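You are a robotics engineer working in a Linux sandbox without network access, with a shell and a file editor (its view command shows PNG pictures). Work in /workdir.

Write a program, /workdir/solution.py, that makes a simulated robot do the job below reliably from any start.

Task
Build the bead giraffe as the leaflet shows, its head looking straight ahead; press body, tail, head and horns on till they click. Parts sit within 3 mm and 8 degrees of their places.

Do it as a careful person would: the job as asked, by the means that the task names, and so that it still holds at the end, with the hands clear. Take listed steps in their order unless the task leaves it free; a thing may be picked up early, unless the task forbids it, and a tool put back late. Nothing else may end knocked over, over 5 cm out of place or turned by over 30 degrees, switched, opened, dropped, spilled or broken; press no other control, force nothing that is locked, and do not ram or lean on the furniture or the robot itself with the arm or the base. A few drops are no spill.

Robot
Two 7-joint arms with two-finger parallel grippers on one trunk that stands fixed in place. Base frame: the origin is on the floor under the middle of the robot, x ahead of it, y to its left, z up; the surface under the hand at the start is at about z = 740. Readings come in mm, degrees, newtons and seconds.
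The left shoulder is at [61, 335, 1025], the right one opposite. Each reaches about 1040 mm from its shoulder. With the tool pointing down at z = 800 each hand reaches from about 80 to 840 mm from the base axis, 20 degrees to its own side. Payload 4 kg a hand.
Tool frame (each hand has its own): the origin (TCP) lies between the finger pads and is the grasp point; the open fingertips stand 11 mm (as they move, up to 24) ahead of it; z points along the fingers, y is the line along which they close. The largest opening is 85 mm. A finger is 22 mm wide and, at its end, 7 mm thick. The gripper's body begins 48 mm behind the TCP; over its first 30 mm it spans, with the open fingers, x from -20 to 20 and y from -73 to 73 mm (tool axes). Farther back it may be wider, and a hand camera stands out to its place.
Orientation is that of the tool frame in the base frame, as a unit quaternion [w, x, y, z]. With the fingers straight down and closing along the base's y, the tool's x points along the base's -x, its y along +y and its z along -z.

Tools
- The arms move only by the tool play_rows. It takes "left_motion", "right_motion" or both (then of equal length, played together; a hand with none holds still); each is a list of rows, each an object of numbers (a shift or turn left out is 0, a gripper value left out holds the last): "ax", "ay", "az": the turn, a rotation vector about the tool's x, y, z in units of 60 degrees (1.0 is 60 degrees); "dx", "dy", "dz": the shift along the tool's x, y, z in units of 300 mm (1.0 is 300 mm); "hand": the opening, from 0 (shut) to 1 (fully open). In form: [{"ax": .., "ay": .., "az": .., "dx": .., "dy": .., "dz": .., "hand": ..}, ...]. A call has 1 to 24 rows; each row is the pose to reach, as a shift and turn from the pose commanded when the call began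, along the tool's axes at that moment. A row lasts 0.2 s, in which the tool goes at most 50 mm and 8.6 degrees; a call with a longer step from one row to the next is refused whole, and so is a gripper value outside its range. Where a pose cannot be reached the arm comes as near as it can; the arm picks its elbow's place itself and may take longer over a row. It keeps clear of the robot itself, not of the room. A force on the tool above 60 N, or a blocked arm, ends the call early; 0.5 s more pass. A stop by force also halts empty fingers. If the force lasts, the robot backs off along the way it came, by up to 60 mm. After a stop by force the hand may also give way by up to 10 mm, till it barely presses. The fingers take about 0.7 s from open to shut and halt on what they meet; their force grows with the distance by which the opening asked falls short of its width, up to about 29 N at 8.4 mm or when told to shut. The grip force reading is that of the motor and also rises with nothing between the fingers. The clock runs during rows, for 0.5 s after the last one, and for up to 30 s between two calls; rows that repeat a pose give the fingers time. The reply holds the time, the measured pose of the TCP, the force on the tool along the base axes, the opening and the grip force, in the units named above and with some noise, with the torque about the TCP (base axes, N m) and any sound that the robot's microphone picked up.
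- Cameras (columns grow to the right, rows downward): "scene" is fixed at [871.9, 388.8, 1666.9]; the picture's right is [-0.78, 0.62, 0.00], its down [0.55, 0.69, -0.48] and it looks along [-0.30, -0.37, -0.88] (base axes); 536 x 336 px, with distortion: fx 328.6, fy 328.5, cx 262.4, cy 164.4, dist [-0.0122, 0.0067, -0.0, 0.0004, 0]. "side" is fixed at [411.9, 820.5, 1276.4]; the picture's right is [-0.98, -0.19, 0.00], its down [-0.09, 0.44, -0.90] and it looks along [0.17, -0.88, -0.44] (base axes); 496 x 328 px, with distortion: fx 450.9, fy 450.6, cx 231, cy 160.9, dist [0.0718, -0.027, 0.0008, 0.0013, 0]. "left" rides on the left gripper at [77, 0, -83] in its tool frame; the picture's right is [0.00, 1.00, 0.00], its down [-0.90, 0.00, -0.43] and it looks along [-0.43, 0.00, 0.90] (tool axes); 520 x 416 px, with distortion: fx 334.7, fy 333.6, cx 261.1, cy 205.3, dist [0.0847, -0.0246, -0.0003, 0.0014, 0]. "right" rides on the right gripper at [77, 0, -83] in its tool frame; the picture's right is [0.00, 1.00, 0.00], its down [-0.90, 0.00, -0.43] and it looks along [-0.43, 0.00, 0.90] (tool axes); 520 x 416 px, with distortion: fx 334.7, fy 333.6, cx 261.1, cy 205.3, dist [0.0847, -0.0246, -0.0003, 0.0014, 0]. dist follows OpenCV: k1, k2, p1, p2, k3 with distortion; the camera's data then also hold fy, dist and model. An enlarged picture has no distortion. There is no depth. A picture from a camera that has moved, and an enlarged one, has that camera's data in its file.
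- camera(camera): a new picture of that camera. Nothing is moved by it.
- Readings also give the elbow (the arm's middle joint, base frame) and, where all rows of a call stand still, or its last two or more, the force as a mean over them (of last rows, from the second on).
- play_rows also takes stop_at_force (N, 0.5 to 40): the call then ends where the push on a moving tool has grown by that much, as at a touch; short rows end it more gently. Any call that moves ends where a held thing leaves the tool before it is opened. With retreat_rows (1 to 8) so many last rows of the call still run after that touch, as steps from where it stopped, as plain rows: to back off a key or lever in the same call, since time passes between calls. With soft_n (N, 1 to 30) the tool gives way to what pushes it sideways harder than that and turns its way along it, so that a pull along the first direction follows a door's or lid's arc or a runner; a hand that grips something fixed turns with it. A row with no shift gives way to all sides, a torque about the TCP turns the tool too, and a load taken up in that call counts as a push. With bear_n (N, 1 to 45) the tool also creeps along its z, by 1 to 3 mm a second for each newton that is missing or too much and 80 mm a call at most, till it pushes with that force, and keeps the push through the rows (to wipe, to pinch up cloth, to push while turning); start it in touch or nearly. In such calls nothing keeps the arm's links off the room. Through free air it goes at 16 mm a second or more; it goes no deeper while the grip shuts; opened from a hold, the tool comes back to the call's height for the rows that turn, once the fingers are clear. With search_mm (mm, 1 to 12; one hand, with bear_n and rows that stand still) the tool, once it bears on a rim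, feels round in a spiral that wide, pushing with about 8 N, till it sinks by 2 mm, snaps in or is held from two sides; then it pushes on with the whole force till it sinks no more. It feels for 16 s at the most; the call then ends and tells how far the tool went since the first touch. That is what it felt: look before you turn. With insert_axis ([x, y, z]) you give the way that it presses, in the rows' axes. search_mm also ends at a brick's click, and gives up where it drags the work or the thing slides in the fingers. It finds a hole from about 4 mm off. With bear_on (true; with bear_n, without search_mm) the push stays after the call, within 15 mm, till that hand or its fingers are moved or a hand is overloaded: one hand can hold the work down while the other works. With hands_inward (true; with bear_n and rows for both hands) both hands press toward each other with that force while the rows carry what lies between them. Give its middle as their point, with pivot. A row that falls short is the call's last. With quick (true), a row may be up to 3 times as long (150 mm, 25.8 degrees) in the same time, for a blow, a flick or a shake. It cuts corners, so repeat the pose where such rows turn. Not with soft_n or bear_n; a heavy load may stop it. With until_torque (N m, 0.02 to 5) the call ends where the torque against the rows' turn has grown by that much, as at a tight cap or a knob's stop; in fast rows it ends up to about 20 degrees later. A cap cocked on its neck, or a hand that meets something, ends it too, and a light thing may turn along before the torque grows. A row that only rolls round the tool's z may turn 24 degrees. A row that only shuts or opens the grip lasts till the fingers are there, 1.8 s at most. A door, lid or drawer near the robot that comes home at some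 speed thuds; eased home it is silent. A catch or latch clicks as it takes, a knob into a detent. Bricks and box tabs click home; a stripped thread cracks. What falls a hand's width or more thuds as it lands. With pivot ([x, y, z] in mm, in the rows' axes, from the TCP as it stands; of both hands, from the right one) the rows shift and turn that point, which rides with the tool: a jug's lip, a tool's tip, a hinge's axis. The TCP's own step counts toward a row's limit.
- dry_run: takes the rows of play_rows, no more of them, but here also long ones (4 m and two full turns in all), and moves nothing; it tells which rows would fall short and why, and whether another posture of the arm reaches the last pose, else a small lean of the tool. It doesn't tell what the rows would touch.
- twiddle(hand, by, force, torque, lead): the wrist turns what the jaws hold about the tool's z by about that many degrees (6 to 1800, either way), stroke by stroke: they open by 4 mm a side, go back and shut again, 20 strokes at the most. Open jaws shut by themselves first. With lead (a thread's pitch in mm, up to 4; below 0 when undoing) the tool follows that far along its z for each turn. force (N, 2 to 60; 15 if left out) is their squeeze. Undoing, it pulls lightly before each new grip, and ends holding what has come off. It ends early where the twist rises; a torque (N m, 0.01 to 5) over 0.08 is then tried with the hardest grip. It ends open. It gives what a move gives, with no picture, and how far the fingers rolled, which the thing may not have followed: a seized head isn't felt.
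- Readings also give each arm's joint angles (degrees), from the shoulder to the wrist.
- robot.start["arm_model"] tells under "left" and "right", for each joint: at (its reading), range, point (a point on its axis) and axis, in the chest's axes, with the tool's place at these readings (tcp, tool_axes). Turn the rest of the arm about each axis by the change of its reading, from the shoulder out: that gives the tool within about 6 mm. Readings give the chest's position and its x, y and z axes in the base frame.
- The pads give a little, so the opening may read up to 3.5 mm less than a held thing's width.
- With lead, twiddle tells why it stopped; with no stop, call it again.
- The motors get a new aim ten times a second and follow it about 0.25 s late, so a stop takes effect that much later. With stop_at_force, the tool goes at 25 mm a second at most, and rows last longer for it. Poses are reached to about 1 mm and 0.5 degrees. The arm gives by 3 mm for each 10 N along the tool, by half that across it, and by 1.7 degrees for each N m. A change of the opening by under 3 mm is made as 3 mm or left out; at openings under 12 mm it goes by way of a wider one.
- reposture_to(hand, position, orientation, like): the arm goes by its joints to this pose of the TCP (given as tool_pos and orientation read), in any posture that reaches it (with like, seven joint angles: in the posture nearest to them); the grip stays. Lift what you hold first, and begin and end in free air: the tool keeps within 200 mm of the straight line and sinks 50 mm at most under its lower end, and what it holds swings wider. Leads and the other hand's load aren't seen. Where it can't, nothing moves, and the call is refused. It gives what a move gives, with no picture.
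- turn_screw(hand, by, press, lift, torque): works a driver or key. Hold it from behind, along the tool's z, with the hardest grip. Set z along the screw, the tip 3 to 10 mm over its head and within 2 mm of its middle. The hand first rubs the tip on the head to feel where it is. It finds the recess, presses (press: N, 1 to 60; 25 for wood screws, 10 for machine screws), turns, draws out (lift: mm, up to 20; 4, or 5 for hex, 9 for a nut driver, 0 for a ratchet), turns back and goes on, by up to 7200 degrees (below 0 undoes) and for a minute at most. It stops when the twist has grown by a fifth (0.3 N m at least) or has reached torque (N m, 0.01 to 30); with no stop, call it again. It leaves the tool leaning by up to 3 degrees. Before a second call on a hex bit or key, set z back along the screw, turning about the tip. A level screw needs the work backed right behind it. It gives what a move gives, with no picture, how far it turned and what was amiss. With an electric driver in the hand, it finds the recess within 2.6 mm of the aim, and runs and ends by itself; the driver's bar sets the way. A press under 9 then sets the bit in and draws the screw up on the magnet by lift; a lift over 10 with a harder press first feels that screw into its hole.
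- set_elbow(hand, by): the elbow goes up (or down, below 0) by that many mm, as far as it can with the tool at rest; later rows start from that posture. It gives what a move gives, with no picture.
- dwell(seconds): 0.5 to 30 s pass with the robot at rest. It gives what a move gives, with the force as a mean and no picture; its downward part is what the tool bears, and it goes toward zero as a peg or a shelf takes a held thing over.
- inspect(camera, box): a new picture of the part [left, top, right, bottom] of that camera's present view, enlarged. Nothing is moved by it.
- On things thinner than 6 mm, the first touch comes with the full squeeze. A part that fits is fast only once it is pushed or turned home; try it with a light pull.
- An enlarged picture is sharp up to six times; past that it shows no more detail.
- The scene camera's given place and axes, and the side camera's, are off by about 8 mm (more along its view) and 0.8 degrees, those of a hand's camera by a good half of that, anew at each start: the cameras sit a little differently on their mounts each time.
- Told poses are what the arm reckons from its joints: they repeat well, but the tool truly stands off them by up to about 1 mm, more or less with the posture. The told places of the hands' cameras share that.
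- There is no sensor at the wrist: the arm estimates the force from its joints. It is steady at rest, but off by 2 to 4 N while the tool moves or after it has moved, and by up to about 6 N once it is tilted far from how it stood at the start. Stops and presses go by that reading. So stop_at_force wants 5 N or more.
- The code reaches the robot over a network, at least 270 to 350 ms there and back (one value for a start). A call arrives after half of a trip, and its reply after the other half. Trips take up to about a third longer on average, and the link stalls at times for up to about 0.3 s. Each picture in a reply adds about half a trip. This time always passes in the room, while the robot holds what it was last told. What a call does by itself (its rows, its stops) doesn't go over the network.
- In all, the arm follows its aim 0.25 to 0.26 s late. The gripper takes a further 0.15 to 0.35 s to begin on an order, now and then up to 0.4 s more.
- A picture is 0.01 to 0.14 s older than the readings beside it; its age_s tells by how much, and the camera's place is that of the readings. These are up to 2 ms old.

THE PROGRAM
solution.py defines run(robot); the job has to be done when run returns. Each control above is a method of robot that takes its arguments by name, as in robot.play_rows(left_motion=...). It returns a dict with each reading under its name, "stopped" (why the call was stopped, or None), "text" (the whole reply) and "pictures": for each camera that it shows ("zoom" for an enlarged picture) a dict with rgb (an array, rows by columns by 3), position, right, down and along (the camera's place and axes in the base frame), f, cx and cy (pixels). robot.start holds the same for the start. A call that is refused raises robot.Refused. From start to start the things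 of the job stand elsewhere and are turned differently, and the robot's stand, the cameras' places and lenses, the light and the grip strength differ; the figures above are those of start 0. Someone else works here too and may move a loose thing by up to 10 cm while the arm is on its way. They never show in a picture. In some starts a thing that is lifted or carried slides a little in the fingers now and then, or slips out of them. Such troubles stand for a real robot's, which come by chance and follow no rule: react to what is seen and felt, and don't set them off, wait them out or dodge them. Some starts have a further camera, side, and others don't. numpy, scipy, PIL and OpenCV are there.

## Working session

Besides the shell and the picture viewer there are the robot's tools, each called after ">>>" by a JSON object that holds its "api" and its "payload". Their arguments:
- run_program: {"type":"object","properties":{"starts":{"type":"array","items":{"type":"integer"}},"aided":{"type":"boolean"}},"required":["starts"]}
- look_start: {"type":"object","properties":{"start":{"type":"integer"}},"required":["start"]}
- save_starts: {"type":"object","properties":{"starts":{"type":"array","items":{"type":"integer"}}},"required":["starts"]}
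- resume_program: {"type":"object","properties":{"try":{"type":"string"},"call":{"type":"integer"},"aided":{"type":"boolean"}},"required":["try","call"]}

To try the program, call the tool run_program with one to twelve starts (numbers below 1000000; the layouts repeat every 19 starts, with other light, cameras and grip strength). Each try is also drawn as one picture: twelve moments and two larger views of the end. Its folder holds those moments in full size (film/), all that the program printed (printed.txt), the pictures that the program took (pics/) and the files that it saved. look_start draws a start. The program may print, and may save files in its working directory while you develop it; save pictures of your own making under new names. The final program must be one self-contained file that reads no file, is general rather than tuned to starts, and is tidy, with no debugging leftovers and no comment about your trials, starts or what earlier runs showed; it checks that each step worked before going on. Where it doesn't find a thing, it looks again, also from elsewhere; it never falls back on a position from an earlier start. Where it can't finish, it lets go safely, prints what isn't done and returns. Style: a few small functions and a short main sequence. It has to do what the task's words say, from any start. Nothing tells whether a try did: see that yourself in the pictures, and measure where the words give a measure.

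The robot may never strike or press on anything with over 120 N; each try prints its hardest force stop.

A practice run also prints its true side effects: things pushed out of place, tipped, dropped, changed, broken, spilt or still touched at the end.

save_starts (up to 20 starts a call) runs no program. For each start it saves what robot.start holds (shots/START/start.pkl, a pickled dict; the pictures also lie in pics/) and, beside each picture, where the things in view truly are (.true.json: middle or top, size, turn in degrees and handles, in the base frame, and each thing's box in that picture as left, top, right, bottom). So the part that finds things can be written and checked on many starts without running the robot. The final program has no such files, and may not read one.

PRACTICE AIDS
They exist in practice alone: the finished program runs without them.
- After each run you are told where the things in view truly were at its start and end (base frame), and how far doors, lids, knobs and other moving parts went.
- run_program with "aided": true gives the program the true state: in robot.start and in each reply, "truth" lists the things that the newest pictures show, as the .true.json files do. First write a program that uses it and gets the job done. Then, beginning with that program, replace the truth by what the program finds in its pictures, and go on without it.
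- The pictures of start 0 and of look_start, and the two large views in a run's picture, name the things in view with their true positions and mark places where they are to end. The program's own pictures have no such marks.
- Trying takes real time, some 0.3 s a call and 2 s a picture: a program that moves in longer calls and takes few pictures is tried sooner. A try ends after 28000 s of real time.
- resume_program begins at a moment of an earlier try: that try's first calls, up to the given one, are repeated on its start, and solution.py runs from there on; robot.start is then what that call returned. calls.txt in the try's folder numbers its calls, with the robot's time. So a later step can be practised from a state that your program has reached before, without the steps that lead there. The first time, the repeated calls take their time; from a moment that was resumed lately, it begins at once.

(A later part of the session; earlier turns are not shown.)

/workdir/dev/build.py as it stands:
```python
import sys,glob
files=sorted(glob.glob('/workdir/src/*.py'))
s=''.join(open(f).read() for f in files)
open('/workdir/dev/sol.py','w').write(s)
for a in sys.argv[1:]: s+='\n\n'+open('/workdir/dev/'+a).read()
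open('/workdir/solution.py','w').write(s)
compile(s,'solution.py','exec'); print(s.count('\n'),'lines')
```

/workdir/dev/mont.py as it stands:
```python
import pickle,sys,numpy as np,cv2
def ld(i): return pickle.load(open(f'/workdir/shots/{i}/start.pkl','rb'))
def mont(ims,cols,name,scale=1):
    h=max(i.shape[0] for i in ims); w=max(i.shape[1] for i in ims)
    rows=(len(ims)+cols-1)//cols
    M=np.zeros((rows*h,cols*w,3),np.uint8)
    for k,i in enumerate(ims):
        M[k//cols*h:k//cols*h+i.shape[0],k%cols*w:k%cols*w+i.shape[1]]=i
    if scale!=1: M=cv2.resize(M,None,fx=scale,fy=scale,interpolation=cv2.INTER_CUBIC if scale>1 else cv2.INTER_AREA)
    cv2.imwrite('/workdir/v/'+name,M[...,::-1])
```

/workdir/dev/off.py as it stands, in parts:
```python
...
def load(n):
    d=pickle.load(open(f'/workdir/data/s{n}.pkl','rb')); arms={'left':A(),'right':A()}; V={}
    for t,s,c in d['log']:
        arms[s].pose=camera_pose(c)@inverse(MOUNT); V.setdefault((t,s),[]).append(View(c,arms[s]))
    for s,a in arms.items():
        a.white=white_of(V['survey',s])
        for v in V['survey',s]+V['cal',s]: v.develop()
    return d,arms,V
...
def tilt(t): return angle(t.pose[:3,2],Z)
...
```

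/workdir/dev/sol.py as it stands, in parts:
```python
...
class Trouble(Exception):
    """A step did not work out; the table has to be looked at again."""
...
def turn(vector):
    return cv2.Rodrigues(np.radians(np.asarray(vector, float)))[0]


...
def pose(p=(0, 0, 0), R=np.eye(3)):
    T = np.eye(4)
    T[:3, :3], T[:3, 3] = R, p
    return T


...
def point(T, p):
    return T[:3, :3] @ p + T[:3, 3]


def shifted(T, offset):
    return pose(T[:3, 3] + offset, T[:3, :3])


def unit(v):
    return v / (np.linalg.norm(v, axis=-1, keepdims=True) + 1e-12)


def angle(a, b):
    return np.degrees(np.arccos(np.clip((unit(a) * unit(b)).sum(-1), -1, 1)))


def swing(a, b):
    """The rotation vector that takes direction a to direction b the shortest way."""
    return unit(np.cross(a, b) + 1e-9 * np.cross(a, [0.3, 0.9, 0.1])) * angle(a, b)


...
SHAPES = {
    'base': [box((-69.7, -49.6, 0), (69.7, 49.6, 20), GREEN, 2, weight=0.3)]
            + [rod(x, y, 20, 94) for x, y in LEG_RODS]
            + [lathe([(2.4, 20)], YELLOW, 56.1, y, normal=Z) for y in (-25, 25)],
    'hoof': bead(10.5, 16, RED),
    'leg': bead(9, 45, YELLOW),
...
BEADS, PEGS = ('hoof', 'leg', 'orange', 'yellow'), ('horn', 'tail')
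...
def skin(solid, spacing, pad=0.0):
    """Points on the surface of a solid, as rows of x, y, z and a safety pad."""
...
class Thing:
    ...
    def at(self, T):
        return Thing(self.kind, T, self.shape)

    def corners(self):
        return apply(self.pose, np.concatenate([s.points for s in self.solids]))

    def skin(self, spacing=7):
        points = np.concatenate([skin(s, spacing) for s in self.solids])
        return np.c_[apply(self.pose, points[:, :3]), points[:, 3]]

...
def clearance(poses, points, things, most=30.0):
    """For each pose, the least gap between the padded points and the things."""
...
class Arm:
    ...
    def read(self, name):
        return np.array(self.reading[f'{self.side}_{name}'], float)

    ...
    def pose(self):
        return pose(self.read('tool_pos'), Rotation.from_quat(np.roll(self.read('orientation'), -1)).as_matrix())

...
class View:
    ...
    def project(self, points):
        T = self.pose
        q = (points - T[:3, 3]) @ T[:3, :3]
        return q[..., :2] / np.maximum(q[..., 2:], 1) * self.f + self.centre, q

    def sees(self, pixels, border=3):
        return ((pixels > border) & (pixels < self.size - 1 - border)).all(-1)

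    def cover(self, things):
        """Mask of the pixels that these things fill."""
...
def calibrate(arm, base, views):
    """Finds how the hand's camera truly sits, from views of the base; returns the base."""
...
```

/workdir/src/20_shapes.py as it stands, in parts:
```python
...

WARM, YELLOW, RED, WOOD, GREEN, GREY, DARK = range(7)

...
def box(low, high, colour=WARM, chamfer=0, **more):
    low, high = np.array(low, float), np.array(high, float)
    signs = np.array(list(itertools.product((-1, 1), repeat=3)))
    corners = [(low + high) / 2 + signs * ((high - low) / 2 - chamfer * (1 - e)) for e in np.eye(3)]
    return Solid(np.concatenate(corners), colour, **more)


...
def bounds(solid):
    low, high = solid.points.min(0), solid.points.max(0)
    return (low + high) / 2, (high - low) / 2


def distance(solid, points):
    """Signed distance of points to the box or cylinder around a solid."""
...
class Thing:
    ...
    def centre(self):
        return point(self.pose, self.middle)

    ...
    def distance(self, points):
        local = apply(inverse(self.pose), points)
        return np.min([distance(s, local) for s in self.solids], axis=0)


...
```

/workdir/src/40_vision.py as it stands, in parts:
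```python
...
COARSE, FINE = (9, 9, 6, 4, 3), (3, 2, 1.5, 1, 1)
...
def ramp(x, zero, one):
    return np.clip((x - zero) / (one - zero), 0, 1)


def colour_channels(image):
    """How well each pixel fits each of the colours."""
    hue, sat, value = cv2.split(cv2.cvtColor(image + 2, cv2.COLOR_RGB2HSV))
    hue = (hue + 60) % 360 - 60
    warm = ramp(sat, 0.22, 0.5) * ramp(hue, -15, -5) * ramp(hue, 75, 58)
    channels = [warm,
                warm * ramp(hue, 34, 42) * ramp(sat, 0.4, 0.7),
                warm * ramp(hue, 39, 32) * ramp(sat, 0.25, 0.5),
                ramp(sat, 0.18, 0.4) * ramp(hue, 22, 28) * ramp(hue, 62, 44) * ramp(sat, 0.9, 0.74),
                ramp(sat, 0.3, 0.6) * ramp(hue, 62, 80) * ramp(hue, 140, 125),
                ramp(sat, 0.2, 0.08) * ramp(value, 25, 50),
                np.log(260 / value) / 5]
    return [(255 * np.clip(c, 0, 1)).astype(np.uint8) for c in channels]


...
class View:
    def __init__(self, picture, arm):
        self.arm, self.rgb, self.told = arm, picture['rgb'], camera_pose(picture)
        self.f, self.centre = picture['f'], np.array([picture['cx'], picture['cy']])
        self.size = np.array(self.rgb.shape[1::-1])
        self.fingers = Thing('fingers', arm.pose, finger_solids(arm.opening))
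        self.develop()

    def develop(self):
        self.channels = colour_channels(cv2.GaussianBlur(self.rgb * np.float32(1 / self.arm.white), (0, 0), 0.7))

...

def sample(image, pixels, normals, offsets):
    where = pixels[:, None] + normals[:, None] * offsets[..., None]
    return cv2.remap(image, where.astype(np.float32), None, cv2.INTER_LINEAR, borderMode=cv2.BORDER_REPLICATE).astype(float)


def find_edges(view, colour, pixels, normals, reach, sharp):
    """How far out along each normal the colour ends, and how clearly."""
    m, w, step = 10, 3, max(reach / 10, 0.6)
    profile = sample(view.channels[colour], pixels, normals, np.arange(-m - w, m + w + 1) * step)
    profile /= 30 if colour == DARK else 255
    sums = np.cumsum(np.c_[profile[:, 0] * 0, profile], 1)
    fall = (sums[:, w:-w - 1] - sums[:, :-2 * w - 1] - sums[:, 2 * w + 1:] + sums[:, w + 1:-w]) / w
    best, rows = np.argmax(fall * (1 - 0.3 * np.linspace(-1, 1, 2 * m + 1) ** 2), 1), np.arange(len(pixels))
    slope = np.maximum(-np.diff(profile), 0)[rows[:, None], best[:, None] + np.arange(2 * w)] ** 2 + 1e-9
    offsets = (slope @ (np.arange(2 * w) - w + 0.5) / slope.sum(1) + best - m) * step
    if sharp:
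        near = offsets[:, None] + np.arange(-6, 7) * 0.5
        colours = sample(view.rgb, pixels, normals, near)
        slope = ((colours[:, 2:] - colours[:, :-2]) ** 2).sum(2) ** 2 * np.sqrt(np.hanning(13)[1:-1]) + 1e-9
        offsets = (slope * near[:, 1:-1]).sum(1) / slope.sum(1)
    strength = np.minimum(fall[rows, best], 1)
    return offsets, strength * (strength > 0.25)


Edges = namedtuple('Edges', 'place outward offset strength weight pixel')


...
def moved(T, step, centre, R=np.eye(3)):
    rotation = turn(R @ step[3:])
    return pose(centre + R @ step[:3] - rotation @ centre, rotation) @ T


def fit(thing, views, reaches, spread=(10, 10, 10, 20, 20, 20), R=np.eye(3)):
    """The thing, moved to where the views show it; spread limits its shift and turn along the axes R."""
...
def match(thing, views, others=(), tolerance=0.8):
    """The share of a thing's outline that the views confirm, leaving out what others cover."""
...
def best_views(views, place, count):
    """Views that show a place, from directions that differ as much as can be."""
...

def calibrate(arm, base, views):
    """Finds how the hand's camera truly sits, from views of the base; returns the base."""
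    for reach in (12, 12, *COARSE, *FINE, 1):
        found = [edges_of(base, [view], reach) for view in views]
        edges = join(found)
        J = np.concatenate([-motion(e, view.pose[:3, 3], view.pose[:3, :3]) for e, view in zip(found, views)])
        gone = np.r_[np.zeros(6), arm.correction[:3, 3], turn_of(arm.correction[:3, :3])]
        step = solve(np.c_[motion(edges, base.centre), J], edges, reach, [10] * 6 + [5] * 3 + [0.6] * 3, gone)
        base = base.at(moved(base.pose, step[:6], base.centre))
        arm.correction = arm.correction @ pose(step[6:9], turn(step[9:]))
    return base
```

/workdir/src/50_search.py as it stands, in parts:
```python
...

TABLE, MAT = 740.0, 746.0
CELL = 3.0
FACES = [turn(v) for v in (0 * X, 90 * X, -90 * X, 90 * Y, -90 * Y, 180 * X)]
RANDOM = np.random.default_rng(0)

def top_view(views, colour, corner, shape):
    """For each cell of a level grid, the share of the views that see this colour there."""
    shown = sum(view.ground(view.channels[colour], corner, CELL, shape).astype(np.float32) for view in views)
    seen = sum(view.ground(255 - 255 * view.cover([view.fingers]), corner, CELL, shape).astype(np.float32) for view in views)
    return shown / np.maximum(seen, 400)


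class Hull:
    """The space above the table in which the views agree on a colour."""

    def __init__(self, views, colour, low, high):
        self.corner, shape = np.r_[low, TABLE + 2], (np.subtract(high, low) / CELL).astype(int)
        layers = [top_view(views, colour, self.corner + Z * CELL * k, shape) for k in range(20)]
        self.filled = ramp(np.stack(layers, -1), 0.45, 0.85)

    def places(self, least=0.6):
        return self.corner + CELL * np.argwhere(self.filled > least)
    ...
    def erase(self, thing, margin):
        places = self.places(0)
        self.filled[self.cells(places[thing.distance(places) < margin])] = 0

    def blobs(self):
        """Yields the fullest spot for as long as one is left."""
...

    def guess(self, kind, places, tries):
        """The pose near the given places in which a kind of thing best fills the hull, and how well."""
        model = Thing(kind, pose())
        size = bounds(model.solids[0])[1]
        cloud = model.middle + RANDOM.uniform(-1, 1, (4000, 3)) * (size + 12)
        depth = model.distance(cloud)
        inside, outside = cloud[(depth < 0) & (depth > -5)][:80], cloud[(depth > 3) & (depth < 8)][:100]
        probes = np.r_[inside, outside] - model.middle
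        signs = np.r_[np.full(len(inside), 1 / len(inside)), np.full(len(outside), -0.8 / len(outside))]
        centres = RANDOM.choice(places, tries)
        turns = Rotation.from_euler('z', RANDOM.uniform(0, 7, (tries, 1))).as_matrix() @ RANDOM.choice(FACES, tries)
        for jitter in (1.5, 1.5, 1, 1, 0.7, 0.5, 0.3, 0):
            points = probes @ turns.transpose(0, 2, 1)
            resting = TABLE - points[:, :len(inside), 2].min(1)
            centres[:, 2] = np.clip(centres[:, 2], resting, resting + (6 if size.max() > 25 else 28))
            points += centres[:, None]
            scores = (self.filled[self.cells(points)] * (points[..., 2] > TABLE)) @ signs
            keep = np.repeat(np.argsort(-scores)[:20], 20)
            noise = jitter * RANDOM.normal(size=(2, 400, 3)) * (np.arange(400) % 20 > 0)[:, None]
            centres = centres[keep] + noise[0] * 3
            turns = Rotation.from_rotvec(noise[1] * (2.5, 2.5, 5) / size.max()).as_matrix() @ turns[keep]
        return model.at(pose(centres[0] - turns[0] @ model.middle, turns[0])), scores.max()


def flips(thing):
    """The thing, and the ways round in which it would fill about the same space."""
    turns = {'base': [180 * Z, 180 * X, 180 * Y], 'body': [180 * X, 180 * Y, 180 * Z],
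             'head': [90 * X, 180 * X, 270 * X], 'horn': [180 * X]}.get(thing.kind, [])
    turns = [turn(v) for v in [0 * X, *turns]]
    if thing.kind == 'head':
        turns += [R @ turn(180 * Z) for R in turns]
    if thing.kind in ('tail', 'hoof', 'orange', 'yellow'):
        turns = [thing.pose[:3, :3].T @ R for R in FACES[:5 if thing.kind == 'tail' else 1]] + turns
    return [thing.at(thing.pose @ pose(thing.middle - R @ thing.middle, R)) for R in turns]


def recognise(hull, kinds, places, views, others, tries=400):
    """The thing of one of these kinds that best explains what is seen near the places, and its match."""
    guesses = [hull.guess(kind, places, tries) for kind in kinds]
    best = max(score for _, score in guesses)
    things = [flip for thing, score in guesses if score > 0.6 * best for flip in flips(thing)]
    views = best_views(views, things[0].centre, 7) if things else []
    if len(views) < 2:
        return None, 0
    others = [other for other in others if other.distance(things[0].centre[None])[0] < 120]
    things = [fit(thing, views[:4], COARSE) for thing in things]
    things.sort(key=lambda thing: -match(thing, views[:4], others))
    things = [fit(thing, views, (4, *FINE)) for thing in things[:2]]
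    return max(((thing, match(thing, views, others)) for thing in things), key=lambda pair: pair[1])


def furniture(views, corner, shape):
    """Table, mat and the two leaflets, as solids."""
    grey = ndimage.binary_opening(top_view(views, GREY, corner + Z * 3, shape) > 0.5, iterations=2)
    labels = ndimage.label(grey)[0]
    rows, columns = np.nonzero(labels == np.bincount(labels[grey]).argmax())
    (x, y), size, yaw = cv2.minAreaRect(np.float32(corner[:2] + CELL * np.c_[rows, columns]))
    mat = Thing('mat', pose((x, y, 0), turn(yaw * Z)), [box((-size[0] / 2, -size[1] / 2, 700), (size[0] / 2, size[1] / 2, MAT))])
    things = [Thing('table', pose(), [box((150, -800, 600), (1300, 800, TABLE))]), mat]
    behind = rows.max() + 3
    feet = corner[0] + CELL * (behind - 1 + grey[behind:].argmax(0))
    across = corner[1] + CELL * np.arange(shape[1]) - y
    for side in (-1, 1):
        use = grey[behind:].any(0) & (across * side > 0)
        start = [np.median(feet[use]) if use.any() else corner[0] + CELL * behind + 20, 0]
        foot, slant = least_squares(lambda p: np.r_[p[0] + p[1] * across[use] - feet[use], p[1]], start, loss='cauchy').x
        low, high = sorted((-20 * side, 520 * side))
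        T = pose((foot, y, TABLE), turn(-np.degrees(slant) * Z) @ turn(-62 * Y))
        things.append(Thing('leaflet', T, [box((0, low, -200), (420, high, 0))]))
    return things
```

View /workdir/v/a.png

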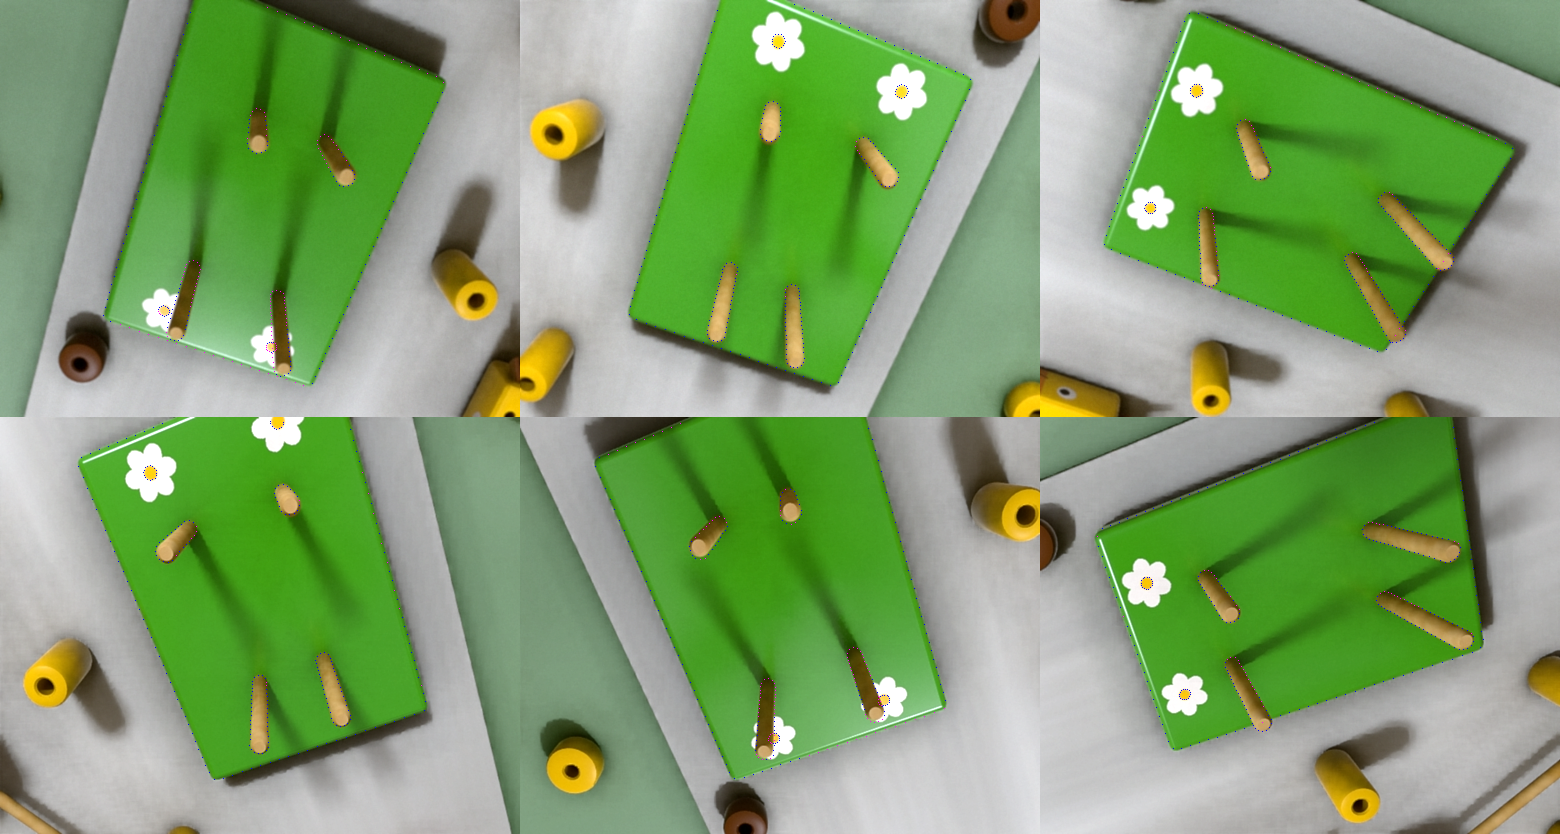

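```bash
cd /workdir/dev && cat > o3.py <<'EOF'
from off import *
S={}
for n in range(0,19):
    d,arms,V=load(n)
    T=[t for t in d['start']['truth'] if 'base' in t['name']][0]
    base=Thing('base',pose(np.array(T['centre'])-47*Z,turn(T['yaw']*Z)))
    for s,a in arms.items():
        b=calibrate(a,base,V['cal',s])
        for v in V['cal',s]+V['survey',s]:
            im=cv2.GaussianBlur(v.rgb*np.float32(1/a.white),(0,0),.7); hsv=cv2.cvtColor(im+2,cv2.COLOR_RGB2HSV); hsv[...,0]=(hsv[...,0]+60)%360-60
            def add(k,thing,e=9):
                if not v.sees(v.project(thing.centre)[0],10): return
                m=cv2.erode(v.cover([thing]),np.ones((e,e)))>0
                S.setdefault(k,[]).append(hsv[m][::5])
            if v in V['cal',s]: add('rod',Thing('r',b.pose,SHAPES['base'][1:5])); add('green',Thing('r',b.pose,SHAPES['base'][:1]),15)
            else:
                nb=0
                for t in d['start']['truth']:
                    k=t['name'].split()[0]
                    if k=='neck': k=['orange','yellow'][nb%2]; nb+=1
                    if k in BEADS and t['tilt']==0: th=Thing(k,pose()); add(k,th.at(pose(t['centre']-th.middle)),11)
for k,x in S.items():
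    x=np.concatenate(x); print(k,len(x))
    for i,nm in enumerate('hsv'): print('   ',nm,np.percentile(x[:,i],[2,5,10,25,50,75,90,95,98]))
EOF
python3 o3.py
```

```text
rod 229509
    h [35.73 36.33 37.01 38.6  40.6  43.4  47.04 49.91 54.18]
    s [0.44 0.46 0.48 0.55 0.67 0.8  0.87 0.9  0.92]
    v [ 44.96  52.11  58.4   70.4   90.32 115.6  133.41 142.65 151.91]
green 4016579
    h [ 35.82  41.6   90.02 100.53 102.75 104.97 113.   118.48 124.84]
    s [0.03 0.32 0.43 0.63 0.75 0.81 0.87 0.89 0.91]
    v [ 61.65  74.17  82.68  93.27 104.09 114.9  125.99 139.23 172.61]
leg 68363
    h [31.96 38.98 41.83 44.24 45.77 46.64 47.11 47.34 47.6 ]
    s [0.58 0.71 0.79 0.89 0.94 0.96 0.97 0.98 0.98]
    v [ 29.89  44.24  60.1   80.7  110.66 140.16 160.   168.87 179.52]
hoof 55345
    h [ 3.88  9.7  14.5  20.61 24.45 26.98 30.12 35.79 47.39]
    s [0.26 0.39 0.52 0.69 0.79 0.85 0.89 0.9  0.92]
    v [ 4.65 10.   19.76 37.22 54.35 63.2  70.08 74.22 80.  ]
orange 51848
    h [ 6.85 14.96 18.71 22.28 24.45 25.63 26.29 26.6  27.07]
    s [0.65 0.72 0.79 0.87 0.92 0.95 0.96 0.97 0.97]
    v [ 27.19  47.18  69.85 115.31 146.96 162.23 173.13 180.32 187.47]
yellow 54823
    h [32.04 40.15 43.45 45.26 46.4  46.96 47.33 47.7  48.93]
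    s [0.65 0.72 0.79 0.88 0.93 0.96 0.97 0.98 0.98]
    v [ 27.21  46.53  70.92 116.66 152.41 169.05 181.02 189.16 197.56]
```

```bash
cd /workdir && python3 - <<'EOF'
s=open('/workdir/src/40_vision.py').read()
s=s.replace('''    warm = ramp(sat, 0.22, 0.5) * ramp(hue, -15, -5) * ramp(hue, 75, 58)
    channels = [warm,
                warm * ramp(hue, 34, 42) * ramp(sat, 0.4, 0.7),
                warm * ramp(hue, 39, 32) * ramp(sat, 0.25, 0.5),
                ramp(sat, 0.18, 0.4) * ramp(hue, 22, 28) * ramp(hue, 62, 44) * ramp(sat, 0.9, 0.74),
''','''    warm = ramp(sat, 0.2, 0.46) * ramp(hue, -15, -5) * ramp(hue, 75, 58)
    channels = [warm,
                warm * ramp(hue, 33, 41) * ramp(sat, 0.4, 0.7),
                warm * ramp(hue, 40, 33),
                warm * ramp(hue, 26, 32),
''')
a=s.index("def sample("); b=s.index("Edges = namedtuple")
s=s[:a]+'''def sample(image, pixels, normals, offsets):
    where = (pixels[:, None] + normals[:, None] * offsets[..., None]).astype(np.float32)
    return cv2.remap(image, where, None, cv2.INTER_LINEAR, borderMode=cv2.BORDER_REPLICATE).astype(np.float32)


def find_edges(view, colour, pixels, normals, reach, sharp):
    """How far out along each normal a thing of this colour ends, and how clearly."""
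    offsets, rows = np.arange(-13, 14) * max(reach / 10, 0.6), np.arange(len(pixels))
    profile = cv2.blur(sample(view.channels[colour], pixels, normals, offsets), (3, 1)) / (30 if colour == DARK else 255)
    clarity = np.maximum(profile[:, 1:-5] - profile[:, 5:-1], 0)
    if colour != DARK:
        shades = cv2.blur(np.log(sample(view.rgb, pixels, normals, offsets) + 20), (3, 1))
        contrast = ramp(np.linalg.norm(shades[:, 1:-5] - shades[:, 5:-1], axis=2), 0.15, 0.8)
        clarity = 0.7 * clarity + 0.4 * contrast * profile[:, 1:-5]
    best = np.argmax(clarity * (1 - 0.3 * np.linspace(-1, 1, 21) ** 2), 1)
    peak = np.maximum(clarity - 0.7 * clarity[rows, best, None], 0) * (np.abs(np.arange(21) - best[:, None]) < 3) + 1e-9
    offsets = peak @ offsets[3:-3] / peak.sum(1)
    if sharp:
        near = offsets[:, None] + np.arange(-6, 7) * 0.5
        colours = sample(view.rgb, pixels, normals, near)
        peak = ((colours[:, 2:] - colours[:, :-2]) ** 2).sum(2) ** 2 * np.sqrt(np.hanning(13)[1:-1]) + 1e-9
        offsets = (peak * near[:, 1:-1]).sum(1) / peak.sum(1)
    return offsets, ramp(clarity[rows, best], 0.15, 0.85)


'''+s[b:]
open('/workdir/src/40_vision.py','w').write(s)

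s=open('/workdir/src/50_search.py').read()
s=s.replace("def guess(self, kind, places, tries):","def guess(self, kind, face, places):")
s=s.replace('''        centres = RANDOM.choice(places, tries)
        turns = Rotation.from_euler('z', RANDOM.uniform(0, 7, (tries, 1))).as_matrix() @ RANDOM.choice(FACES, tries)
''','''        centres = RANDOM.choice(places, int(np.clip(len(places) / 2, 200, 4000)))
        turns = Rotation.from_euler('z', RANDOM.uniform(0, 7, (len(centres), 1))).as_matrix() @ face
''')
a=s.index("def flips"); b=s.index("def furniture")
s=s[:a]+'''def flips(thing):
    """The thing, and the other ways round in which it would fill the same space."""
    axes = {'body': (X, Y, Z), 'head': (X, Y, Z), 'horn': (X,)}.get(thing.kind, ())
    turns = [np.eye(3)] + [turn(180 * axis) for axis in axes]
    if thing.kind == 'tail':
        turns = [thing.pose[:3, :3].T @ turn(yaw * Z) @ turn(70 * Y) for yaw in range(0, 360, 45)]
    return [thing.at(thing.pose @ pose(thing.middle - R @ thing.middle, R)) for R in turns]


def recognise(hull, kinds, places, views, others):
    """The thing of one of these kinds that best explains what is seen near the places, and its match."""
    faces = {'body': FACES, 'head': FACES, 'block': FACES[:1], 'tail': FACES[:1]}
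    guesses = [hull.guess(kind, face, places) for kind in kinds for face in faces.get(kind, FACES[:2])]
    least, rough = 0.6 * max(score for _, score in guesses), []
    for guess in (thing for thing, score in guesses if score > least):
        seen = best_views(views, guess.centre, 7)
        near = [other for other in others if other.distance(guess.centre[None])[0] < 120]
        for thing in flips(guess) if len(seen) > 1 else ():
            thing = fit(thing, seen[:4], COARSE)
            rough.append((match(thing, seen[:4], near), thing, seen, near))
    best = None, 0
    for _, thing, seen, near in sorted(rough, key=lambda entry: -entry[0])[:3]:
        thing = fit(thing, seen, (4, *FINE))
        best = max(best, (thing, match(thing, seen, near)), key=lambda pair: pair[1])
    return best


def largest_patch(mask, corner):
    """Middle, size and turn of the rectangle around the largest patch of a top view."""
    labels = ndimage.label(mask)[0]
    cells = np.argwhere(labels == np.bincount(labels[mask]).argmax())
    middle, size, yaw = cv2.minAreaRect(np.float32(corner[:2] + CELL * cells))
    return np.array(middle), np.sort(size)[::-1], yaw + 90 * (size[0] < size[1])


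def find_base(views):
    corner = np.r_[AREA[0], MAT + 15]
    green = ndimage.binary_opening(top_view(views, GREEN, corner, AREA[1]) > 0.5, iterations=4)
    if not green.any():
        raise Trouble('the base is not in sight')
    middle, _, yaw = largest_patch(green, corner)
    seen = best_views(views, np.r_[middle, MAT + 20], 8)
    bases = [Thing('base', pose(np.r_[middle, MAT], turn(a * Z))) for a in (yaw, yaw + 180)]
    bases = [fit(base, seen, (12, *COARSE), (10, 10, 3, 1, 1, 10)) for base in bases]
    flowers = [(match(Thing('base', b.pose, b.shape[1:]), seen, tolerance=3), b) for b in bases]
    return max(flowers, key=lambda pair: pair[0])[1]


def find_furniture(views):
    """Table, mat and the two leaflets, as solids."""
    corner = np.r_[AREA[0], TABLE + 3]
    grey = top_view(views, GREY, corner, AREA[1]) > 0.5
    middle, size, yaw = largest_patch(ndimage.binary_opening(grey, iterations=6), corner)
    things = [Thing('table', pose(), [box((150, -800, 600), (1300, 800, TABLE))]),
              Thing('mat', pose(np.r_[middle, 0], turn(yaw * Z)), [box(np.r_[-size / 2 - 1, 700], np.r_[size / 2 + 1, MAT])])]
    edge = middle[0] + size[1] / 2
    first = int((edge + 12 - corner[0]) / CELL)
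    feet = corner[0] + CELL * (first - 0.5 + grey[first:].argmax(0))
    across = corner[1] + CELL * np.arange(grey.shape[1]) - middle[1]
    for side in (-1, 1):
        use = grey[first:].any(0) & (across * side > 0)
        foot, slant = least_squares(lambda p: np.r_[p[0] + p[1] * across[use] - feet[use], p[1]],
                                    (np.median(np.r_[feet[use], edge + 30]), 0), loss='cauchy', f_scale=2).x
        low, high = sorted((0, 520 * side))
        T = pose((foot, middle[1], TABLE), turn(-np.degrees(slant) * Z) @ turn(-62 * Y))
        things.append(Thing('leaflet', T, [box((0, low, -200), (420, high, 0))]))
    return things


'''
s=s.replace("FACES = [turn(v) for v in (0 * X, 90 * X, -90 * X, 90 * Y, -90 * Y, 180 * X)]","AREA = np.array([(240, -570), (1000, 570)])\nFACES = [np.eye(3), turn(90 * X), turn(90 * Y)]")
s=s.replace('''def top_view(views, colour, corner, shape):
    """For each cell of a level grid, the share of the views that see this colour there."""
    shown = sum(view.ground(view.channels[colour], corner, CELL, shape).astype(np.float32) for view in views)
    seen = sum(view.ground(255 - 255 * view.cover([view.fingers]), corner, CELL, shape).astype(np.float32) for view in views)
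''','''def top_view(views, colour, corner, far):
    """For each cell of a level grid, the share of the views that see this colour there."""
    shape = ((far - corner[:2]) / CELL).astype(int)
    shown, seen = np.zeros((2, *shape), np.float32)
    for view in views:
        shown += view.ground(view.channels[colour], corner, CELL, shape)
        seen += view.ground(view.free, corner, CELL, shape)
''')
s=s.replace('''    def __init__(self, views, colour, low, high):
        self.corner, shape = np.r_[low, TABLE + 2], (np.subtract(high, low) / CELL).astype(int)
        layers = [top_view(views, colour, self.corner + Z * CELL * k, shape) for k in range(20)]
        self.filled = ramp(np.stack(layers, -1), 0.45, 0.85)
''','''    def __init__(self, views, area):
        self.corner = np.r_[area[0], TABLE + 2]
        layers = [top_view(views, WARM, self.corner + Z * CELL * k, area[1]) for k in range(20)]
        self.filled = ramp(np.stack(layers, -1), 0.45, 0.85)
        ground = top_view(views, GREY, self.corner, area[1]) + top_view(views, PALE, self.corner, area[1])
        self.filled *= ndimage.binary_fill_holes(np.pad(ground > 0.3, 1))[1:-1, 1:-1, None]
''').replace("The space above the table in which the views agree on a colour.","The space above the table in which all views show the parts' warm colours.")
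open('/workdir/src/50_search.py','w').write(s)
s=open('/workdir/src/40_vision.py').read()
s=s.replace("                ramp(sat, 0.2, 0.08) * ramp(value, 25, 50),\n","                ramp(sat, 0.2, 0.08) * ramp(value, 25, 50),\n                ramp(sat, 0.08, 0.2) * ramp(hue, 80, 100) * ramp(hue, 190, 170),\n")
s=s.replace("        self.develop()\n\n","        self.free = 255 - 255 * self.cover([self.fingers])\n        self.develop()\n\n")
open('/workdir/src/40_vision.py','w').write(s)
s=open('/workdir/src/20_shapes.py').read()
s=s.replace("GREEN, GREY, DARK = range(7)","GREEN, GREY, PALE, DARK = range(8)")
open('/workdir/src/20_shapes.py','w').write(s)
EOF
python3 dev/build.py; cd dev; cat > o1.py <<'EOF'
from off import *
for n in map(int,sys.argv[1:]):
    d,arms,V=load(n); S=V['survey','left']+V['survey','right']; t=time.time()
    base=find_base(S)
    T=[t for t in d['start']['truth'] if 'base' in t['name']][0]
    print(n,'base',point(base.pose,[0,0,47])-T['centre'],round(yaw(base)-T['yaw'],1),round(tilt(base),1),T['tilt'],end=' ')
    for s,a in arms.items():
        b=calibrate(a,base,V['cal',s])
        print('|',(point(b.pose,[0,0,47])-T['centre']).round(1),round(yaw(b)-T['yaw'],1),round(tilt(b),1),round(match(b,V['cal',s]),2),end=' ')
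    F=find_furniture(S); m=F[1]
    print('\n      mat',m.pose[:2,3].round(),round(yaw(m),1),(2*bounds(m.solids[0])[1][:2]).round(),'leaf',[(round(f.pose[0,3]-m.pose[0,3]-150),round(yaw(f))) for f in F[2:]])
    pickle.dump({s:a.correction for s,a in arms.items()},open(f'/workdir/data/c{n}.pkl','wb'))
EOF
(python3 o1.py 0 1 2 3 4 5 6 7 8 > /tmp/a.txt & python3 o1.py 9 10 11 12 13 14 15 16 17 18 > /tmp/b.txt; wait; cat /tmp/a.txt /tmp/b.txt | tr -s ' ')
```

```text
795 lines
0 base [-1.16 2.31 3.62] -0.7 0.7 0 | [ 0.1 0.4 -0.4] -0.1 0.2 0.82 | [ 0.3 -1.1 -0.2] -0.1 0.3 0.85 
 mat [610. -45.] 90.0 [602. 299.] leaf [(33, 0), (33, 0)]
1 base [18.56 4.56 -0.6 ] 36.0 1.6 4 | [19.9 3.2 2. ] 31.5 4.6 0.27 | [21.8 6.2 2.4] 28.4 4.7 0.23 
 mat [614. -94.] 90.0 [605. 305.] leaf [(30, 0), (29, 1)]
2 base [-2.54 6.59 3.63] -0.9 0.6 0 | [ 0.8 0.1 -0.4] 0.1 0.2 0.77 | [-0.2 0.7 0. ] 0.1 0.3 0.86 
 mat [662. -45.] 90.0 [602. 299.] leaf [(33, 0), (34, 0)]
3 base [-0.88 -2.99 -2.5 ] -0.5 0.4 0 | [ 0.2 -0.6 -0.7] -0.2 0.2 0.74 | [ 0.1 0.7 -0.1] -0.4 0.2 0.87 
 mat [660. -46.] 90.0 [599. 302.] leaf [(35, 0), (38, -1)]
4 base [0.37 6.6 1.83] 0.2 2.5 3 | [-0.3 0.2 -0.6] 0.3 2.5 0.82 | [-0.9 -0.8 -0.2] 0.6 2.7 0.84 
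 mat [660. 105.] 90.0 [602. 302.] leaf [(31, 0), (44, 1)]
5 base [-2.33 1.45 1.86] 0.5 3.7 4 | [ 0.1 0.3 -6.2] 0.5 3.5 0.75 | [-0.7 -0.7 -0.3] 0.2 3.6 0.78 
 mat [609. -96.] 90.0 [602. 302.] leaf [(32, 0), (42, 0)]
6 base [-5.19 -1.34 2.38] -0.2 0.3 0 | [ 0. 0.2 -0.2] 0.1 0.1 0.84 | [-1.3 -1. -0.4] -0.3 0.1 0.87 
 mat [711. 70.] 90.0 [371. 302.] leaf [(34, -1), (34, -1)]
7 base [ 0.09 4.43 -3.12] 6.4 0.9 0 | [-0.8 -0.5 -1. ] -0.1 0.1 0.69 | [-0.2 -0.6 0.1] -0.3 0.3 0.83 
 mat [660. 4.] 90.0 [599. 302.] leaf [(32, 0), (44, 1)]
8 base [-1.17 2.44 -8.52] 0.4 0.6 0 | [-0.1 0.2 -1.7] 0.1 0.0 0.79 | [-0.4 0.2 -0.4] -0.1 0.1 0.81 
 mat [660. -96.] 90.0 [602. 302.] leaf [(32, 0), (32, 0)]
9 base [ -1.78 -1.9 -13.6 ] -4.8 1.6 0 | [-0.8 0.7 -0.9] -0.0 0.1 0.79 | [ 1.4 -0.8 -0.4] 0.0 0.2 0.84 
 mat [610. -15.] 90.0 [362. 299.] leaf [(33, 0), (31, 0)]
10 base [-0.49 -0.91 -4.96] 0.2 0.7 0 | [ 0.7 1.1 -1.1] -0.0 0.1 0.77 | [-1. -0.6 0.1] 0.3 0.1 0.83 
 mat [711. 54.] 90.0 [602. 302.] leaf [(32, 0), (32, 0)]
11 base [-0.55 -1.43 0.77] 0.9 3.9 3 | [ 0. 0.5 -1.4] 0.5 3.4 0.81 | [-0.5 1. -0.9] 0.2 3.5 0.79 
 mat [660. 6.] 90.0 [602. 302.] leaf [(32, 0), (33, 0)]
12 base [1.27 0.78 7.78] -0.4 2.4 3 | [-0.2 -0.7 -0.1] -0.2 3.1 0.77 | [-0.4 -0.2 -0.7] 0.1 3.0 0.76 
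 mat [660. -27.] 90.0 [566. 302.] leaf [(32, 0), (18, 0)]
13 base [-5.05 0.66 9.71] -4.1 0.6 0 | [ 0.4 -0.2 0.6] -0.2 0.0 0.73 | [-0.7 -0.3 -0.1] -0.3 0.2 0.83 
 mat [610. 248.] 90.0 [317. 299.] leaf [(35, 0), (36, 2)]
14 base [-0.05 0.58 -0.69] 0.2 1.9 0 | [ 0.5 -0.4 0.1] -0.1 0.1 0.76 | [-0.6 -0.1 -0. ] -0.1 0.2 0.85 
 mat [609. -96.] 90.0 [602. 302.] leaf [(33, 0), (35, 0)]
15 base [-1.6 -2.29 -0.72] -1.2 1.4 0 | [-0.4 0.8 -1.5] 0.2 0.1 0.84 | [ 0.4 0. -0. ] -0.1 0.3 0.83 
 mat [660. -88.] 90.0 [413. 302.] leaf [(34, 0), (24, -1)]
16 base [-10.39 5.9 -0.7 ] -14.2 0.3 0 | [-0.2 -0.1 -0.5] 0.2 0.1 0.84 | [-0.6 -0.5 0. ] 0.1 0.2 0.85 
 mat [609. 4.] 90.0 [599. 302.] leaf [(35, 0), (35, 0)]
17 base [ 4.48 -5.88 1.06] -0.3 0.2 0 | [ 0.2 -0.6 -0. ] -0.1 0.1 0.81 | [ 0.3 0.8 -0. ] -0.2 0.2 0.83 
 mat [660. -45.] 90.0 [602. 302.] leaf [(36, -1), (34, 0)]
18 base [-1.28 -0.63 -0.16] 0.9 0.2 0 | [ 0. -1.1 -0.2] -0.2 0.1 0.8 | [0.5 0.2 0. ] 0.5 0.3 0.8 
 mat [660. -46.] 90.0 [599. 302.] leaf [(32, 0), (30, -1)]
```

```bash
cd /workdir && python3 - <<'EOF'
s=open('/workdir/src/50_search.py').read()
a=s.index("def largest_patch"); b=s.index("    edge = middle[0]")
s=s[:a]+'''def fullest(image, corner, size):
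    """Where a window of a size holds most of a top view."""
    share = cv2.blur(image, tuple(int(s / CELL) for s in size[::-1]), borderType=cv2.BORDER_CONSTANT)
    return corner[:2] + CELL * np.array(np.unravel_index(share.argmax(), share.shape))


def find_base(views):
    corner = np.r_[AREA[0], MAT + 15]
    middle = np.r_[fullest(top_view(views, GREEN, corner, AREA[1]), corner, (135, 135)), MAT - 2]
    seen = best_views(views, middle + 20 * Z, 6)
    if len(seen) < 2:
        raise Trouble('the base is not in sight')
    bases = [Thing('base', pose(middle, turn(yaw * Z))) for yaw in range(0, 360, 30)]
    bases = [fit(base, seen, (20, 15, 12, *COARSE), (20, 20, 0.2, 0.2, 0.2, 20)) for base in bases]
    return max(bases, key=lambda base: sum(match(fit(base, [view], COARSE[2:]), [view]) for view in seen))


def find_furniture(views):
    """Table, mat and the two leaflets, as solids."""
    corner = np.r_[AREA[0], TABLE + 4]
    grey = top_view(views, GREY, corner, AREA[1])
    rough = fullest(grey - 3 * top_view(views, PALE, corner, AREA[1]), corner, MAT_SIZE)
    grey = grey > 0.5
    cells = corner[:2] + CELL * np.argwhere(ndimage.binary_opening(grey, iterations=2))
    middle, size, yaw = cv2.minAreaRect(np.float32(cells[(np.abs(cells - rough) < MAT_SIZE / 2 + 14).all(1)]))
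    things = [Thing('table', pose(), [box((150, -800, 600), (1300, 800, TABLE))]),
              Thing('mat', pose((*middle, 0), turn(((yaw + 45) % 90 - 45) * Z)), [box((*-MAT_SIZE / 2, 700), (*MAT_SIZE / 2, MAT))])]
'''+s[b:]
s=s.replace("edge = middle[0] + size[1] / 2","edge = middle[0] + MAT_SIZE[0] / 2").replace("middle, size, yaw = cv2","middle, _, yaw = cv2")
s=s.replace("TABLE, MAT = 740.0, 746.0","TABLE, MAT, MAT_SIZE = 740.0, 746.0, np.array([300.0, 600.0])")
s+='''def settle(thing, floors, most=3.0):
    """The thing as it must rest on the table or the mat, if it was seen about so."""
    R, size = thing.pose[:3, :3], 2 * np.linalg.norm(bounds(thing.solids[0])[1][:2])
    round_side = thing.solids[0].round and abs(R[2, 2]) < 0.5
    up = unit(Z - R[:, 2] * R[2, 2]) if round_side else max((*R.T, *-R.T), key=lambda axis: axis[2])
    if angle(up, Z) < 220 / size and thing.kind not in PEGS:
        thing = thing.at(moved(thing.pose, np.r_[0, 0, 0, swing(up, Z)], thing.centre))
    points = thing.skin(3)[:, :3] if thing.kind not in PEGS else thing.corners()
    under = (points[:, 2] - np.where(floors[1].distance(points * (1, 1, 0) + 730 * Z) < -1, MAT, TABLE)).min()
    return thing.at(shifted(thing.pose, -under * Z)) if abs(under) < most else thing


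'''
open('/workdir/src/50_search.py','w').write(s)
s=open('/workdir/src/40_vision.py').read()
s=s.replace('''def calibrate(arm, base, views):
    """Finds how the hand's camera truly sits, from views of the base; returns the base."""
    for reach in (12, 12, *COARSE, *FINE, 1):
''','''def calibrate(arm, base, views, floors):
    """Finds how the hand's camera truly sits, from views of the base; returns the base."""
    for reach in (12, 12, *COARSE, *FINE, 1):
        base = settle(base, floors, 20) if reach < 5 else base
''').replace("[10] * 6 + [5] * 3 + [0.6] * 3","[10, 10, 0.02, 5, 5, 5] + [5] * 3 + [0.6] * 3").replace('''turn(step[9:]))
    return base''','''turn(step[9:]))
    return settle(base, floors)''')
open('/workdir/src/40_vision.py','w').write(s)
EOF
cat > src/60_world.py <<'EOF'
# ---------------------------------------------------------------- the table and what is on it

SMALL = BEADS + PEGS


class World:
    def __init__(self):
        self.furniture, self.base, self.loose = [], None, []

    def things(self):
        return [self.base] + self.loose

    def interpret(self, views, area=AREA):
        hull = Hull(views, area)
        for thing in self.things() + self.furniture[2:]:
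            hull.erase(thing, 8)

        def take(thing, score):
            print(thing and (thing.kind, thing.centre.round(), round(score, 2))) if DEBUG else 0
            if score > 0.4 and clearance(np.eye(4), thing.skin(), self.things())[0] > -3:
                thing.score = score
                self.loose.append(settle(thing, self.furniture))
                self.loose[-1].score = score
                hull.erase(thing, 8)

        for kind in ('body', 'block', 'head'):
            if len(hull.places()):
                take(*recognise(hull, [kind], hull.places(), views, self.things()))
        for spot in hull.blobs():
            places = hull.places(0.2)
            take(*recognise(hull, SMALL, places[np.linalg.norm(places - spot, axis=1) < 14], views, self.things()))


DEBUG = False
EOF
python3 dev/build.py; cd dev; sed -i "s/base=find_base(S)/base=find_base(S); F=find_furniture(S)/; s/calibrate(a,base,V\['cal',s\])/calibrate(a,base,V['cal',s],F)/; s/round(yaw(m),1),(2\*bounds(m.solids\[0\])\[1\]\[:2\]).round(),/round(yaw(m),1),/; s/print('\\\\n      mat'/print('mat'/" o1.py
(python3 o1.py 0 1 2 3 4 5 6 7 8 > /tmp/a.txt & python3 o1.py 9 10 11 12 13 14 15 16 17 18 > /tmp/b.txt; wait; cat /tmp/a.txt /tmp/b.txt | tr -s ' ')
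```

```text
841 lines
0 base [-1.42 3.35 -1.41] -0.7 0.7 0 | [0.2 0.4 0. ] -0.0 0.0 0.8 | [ 0.4 -1. 0. ] -0.1 0.0 0.83 mat [610. -45.] 0.0 leaf [(33, 0), (33, 0)]
1 base [ 1.65 -1.11 -0.04] 1.8 0.4 4 | [ 0.8 -0.1 0. ] 0.7 4.4 0.72 | [ 1.9 -0.6 0.1] 0.5 4.4 0.77 mat [612. -96.] 0.0 leaf [(31, 0), (32, 2)]
2 base [-1.72 6.82 -1.56] -1.1 0.5 0 | [0.8 0.3 0. ] 0.1 0.0 0.76 | [0. 0.8 0. ] 0.1 0.0 0.84 mat [660. -45.] 0.0 leaf [(34, -1), (35, 0)]
3 base [-0.86 -2.96 -2.13] -0.5 0.4 0 | [-0. -0.4 0. ] -0.1 0.0 0.74 | [0.2 0.8 0. ] -0.4 0.0 0.86 mat [660. -47.] 0.0 leaf [(32, 0), (38, -1)]
4 base [0.69 6.74 0.2 ] 0.1 1.3 3 | [-0.4 0.2 -0.1] 0.3 2.5 0.82 | [-0.9 -0.9 -0. ] 0.6 2.7 0.84 mat [660. 105.] 0.0 leaf [(31, 0), (43, 1)]
5 base [-2.45 1.47 0.95] 0.2 0.9 4 | [0.1 0.3 0.3] 0.4 3.5 0.75 | [-0.7 -0.8 0.2] 0.2 3.6 0.78 mat [609. -96.] 0.0 leaf [(31, 0), (41, 0)]
6 base [-4.99 -1.27 -0.99] -0.1 0.2 0 | [-0. 0.1 0. ] 0.1 0.0 0.83 | [-1.3 -1. 0. ] -0.3 0.0 0.86 mat [708. -45.] 0.0 leaf [(35, 0), (38, 0)]
7 base [ 1.07 5.11 -2.02] 3.5 0.4 0 | [-1. -0.3 0. ] -0.1 0.0 0.68 | [-0.1 -0.4 0. ] -0.3 0.0 0.81 mat [660. 4.] 0.0 leaf [(32, 0), (44, 1)]
8 base [-2.46 2.59 -2.48] -0.2 0.4 0 | [-0.4 0.5 0. ] 0.1 0.0 0.76 | [-0.4 0.3 0. ] -0.1 0.0 0.8 mat [660. -96.] 0.0 leaf [(32, 0), (32, 0)]
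9 base [-3.32 -2.4 -2.03] -2.6 0.7 0 | [-1. 0.9 0. ] 0.1 0.0 0.78 | [ 1.5 -0.8 0. ] 0.0 0.0 0.83 mat [609. 105.] 0.0 leaf [(34, 0), (32, 0)]
10 base [-0.74 -1.14 -2.58] 0.1 0.3 0 | [0.5 1.2 0. ] 0.1 0.0 0.75 | [-0.9 -0.5 0. ] 0.3 0.0 0.82 mat [711. 54.] 0.0 leaf [(32, 0), (32, 0)]
11 base [ 2.06 -6.78 -1.13] 1.6 1.0 3 | [-0.1 0.5 -0.2] 0.6 3.3 0.8 | [-0.5 1. -0.2] 0.2 3.4 0.79 mat [660. 6.] 0.0 leaf [(31, 0), (32, 0)]
12 base [1.17 1.27 0.25] -0.8 1.2 3 | [-0.3 -0.6 0.6] -0.2 3.1 0.76 | [-0.5 -0.3 0.6] 0.1 3.2 0.75 mat [658. -47.] 0.0 leaf [(33, 0), (18, 0)]
13 base [ 0.23 0.49 -1.8 ] -5.2 0.3 0 | [ 0.5 -0.2 0. ] -0.2 0.0 0.73 | [-0.6 -0.3 0. ] -0.3 0.0 0.82 mat [610. 105.] 0.0 leaf [(34, -1), (40, 2)]
14 base [-0.83 1.15 -1.94] -0.2 0.2 0 | [ 0.6 -0.3 0. ] -0.1 0.0 0.76 | [-0.6 -0. 0. ] -0.1 0.0 0.84 mat [609. -96.] 0.0 leaf [(32, 0), (35, 0)]
15 base [-1.36 -2.42 -1.96] -1.3 0.4 0 | [-0.7 1. 0. ] 0.3 0.0 0.81 | [0.5 0.2 0. ] -0.1 0.0 0.81 mat [660. 6.] 0.0 leaf [(33, 0), (25, -2)]
16 base [ 0.91 10.35 -1.96] 4.6 0.2 0 | [-0.3 -0.1 0. ] 0.3 0.0 0.84 | [-0.5 -0.4 0. ] 0.1 0.0 0.84 mat [609. 4.] 0.0 leaf [(35, -1), (35, 0)]
17 base [ 4.69 -5.89 -1.27] -0.3 0.4 0 | [ 0.3 -0.6 0. ] -0.1 0.0 0.8 | [0.3 0.9 0. ] -0.2 0.0 0.82 mat [660. -45.] 0.0 leaf [(33, 0), (34, 0)]
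18 base [-1.1 -0.63 -1.57] 0.8 0.2 0 | [ 0. -1.1 0. ] -0.2 0.0 0.8 | [0.7 0.1 0. ] 0.5 0.0 0.79 mat [660. -46.] 0.0 leaf [(32, 1), (30, -1)]
```

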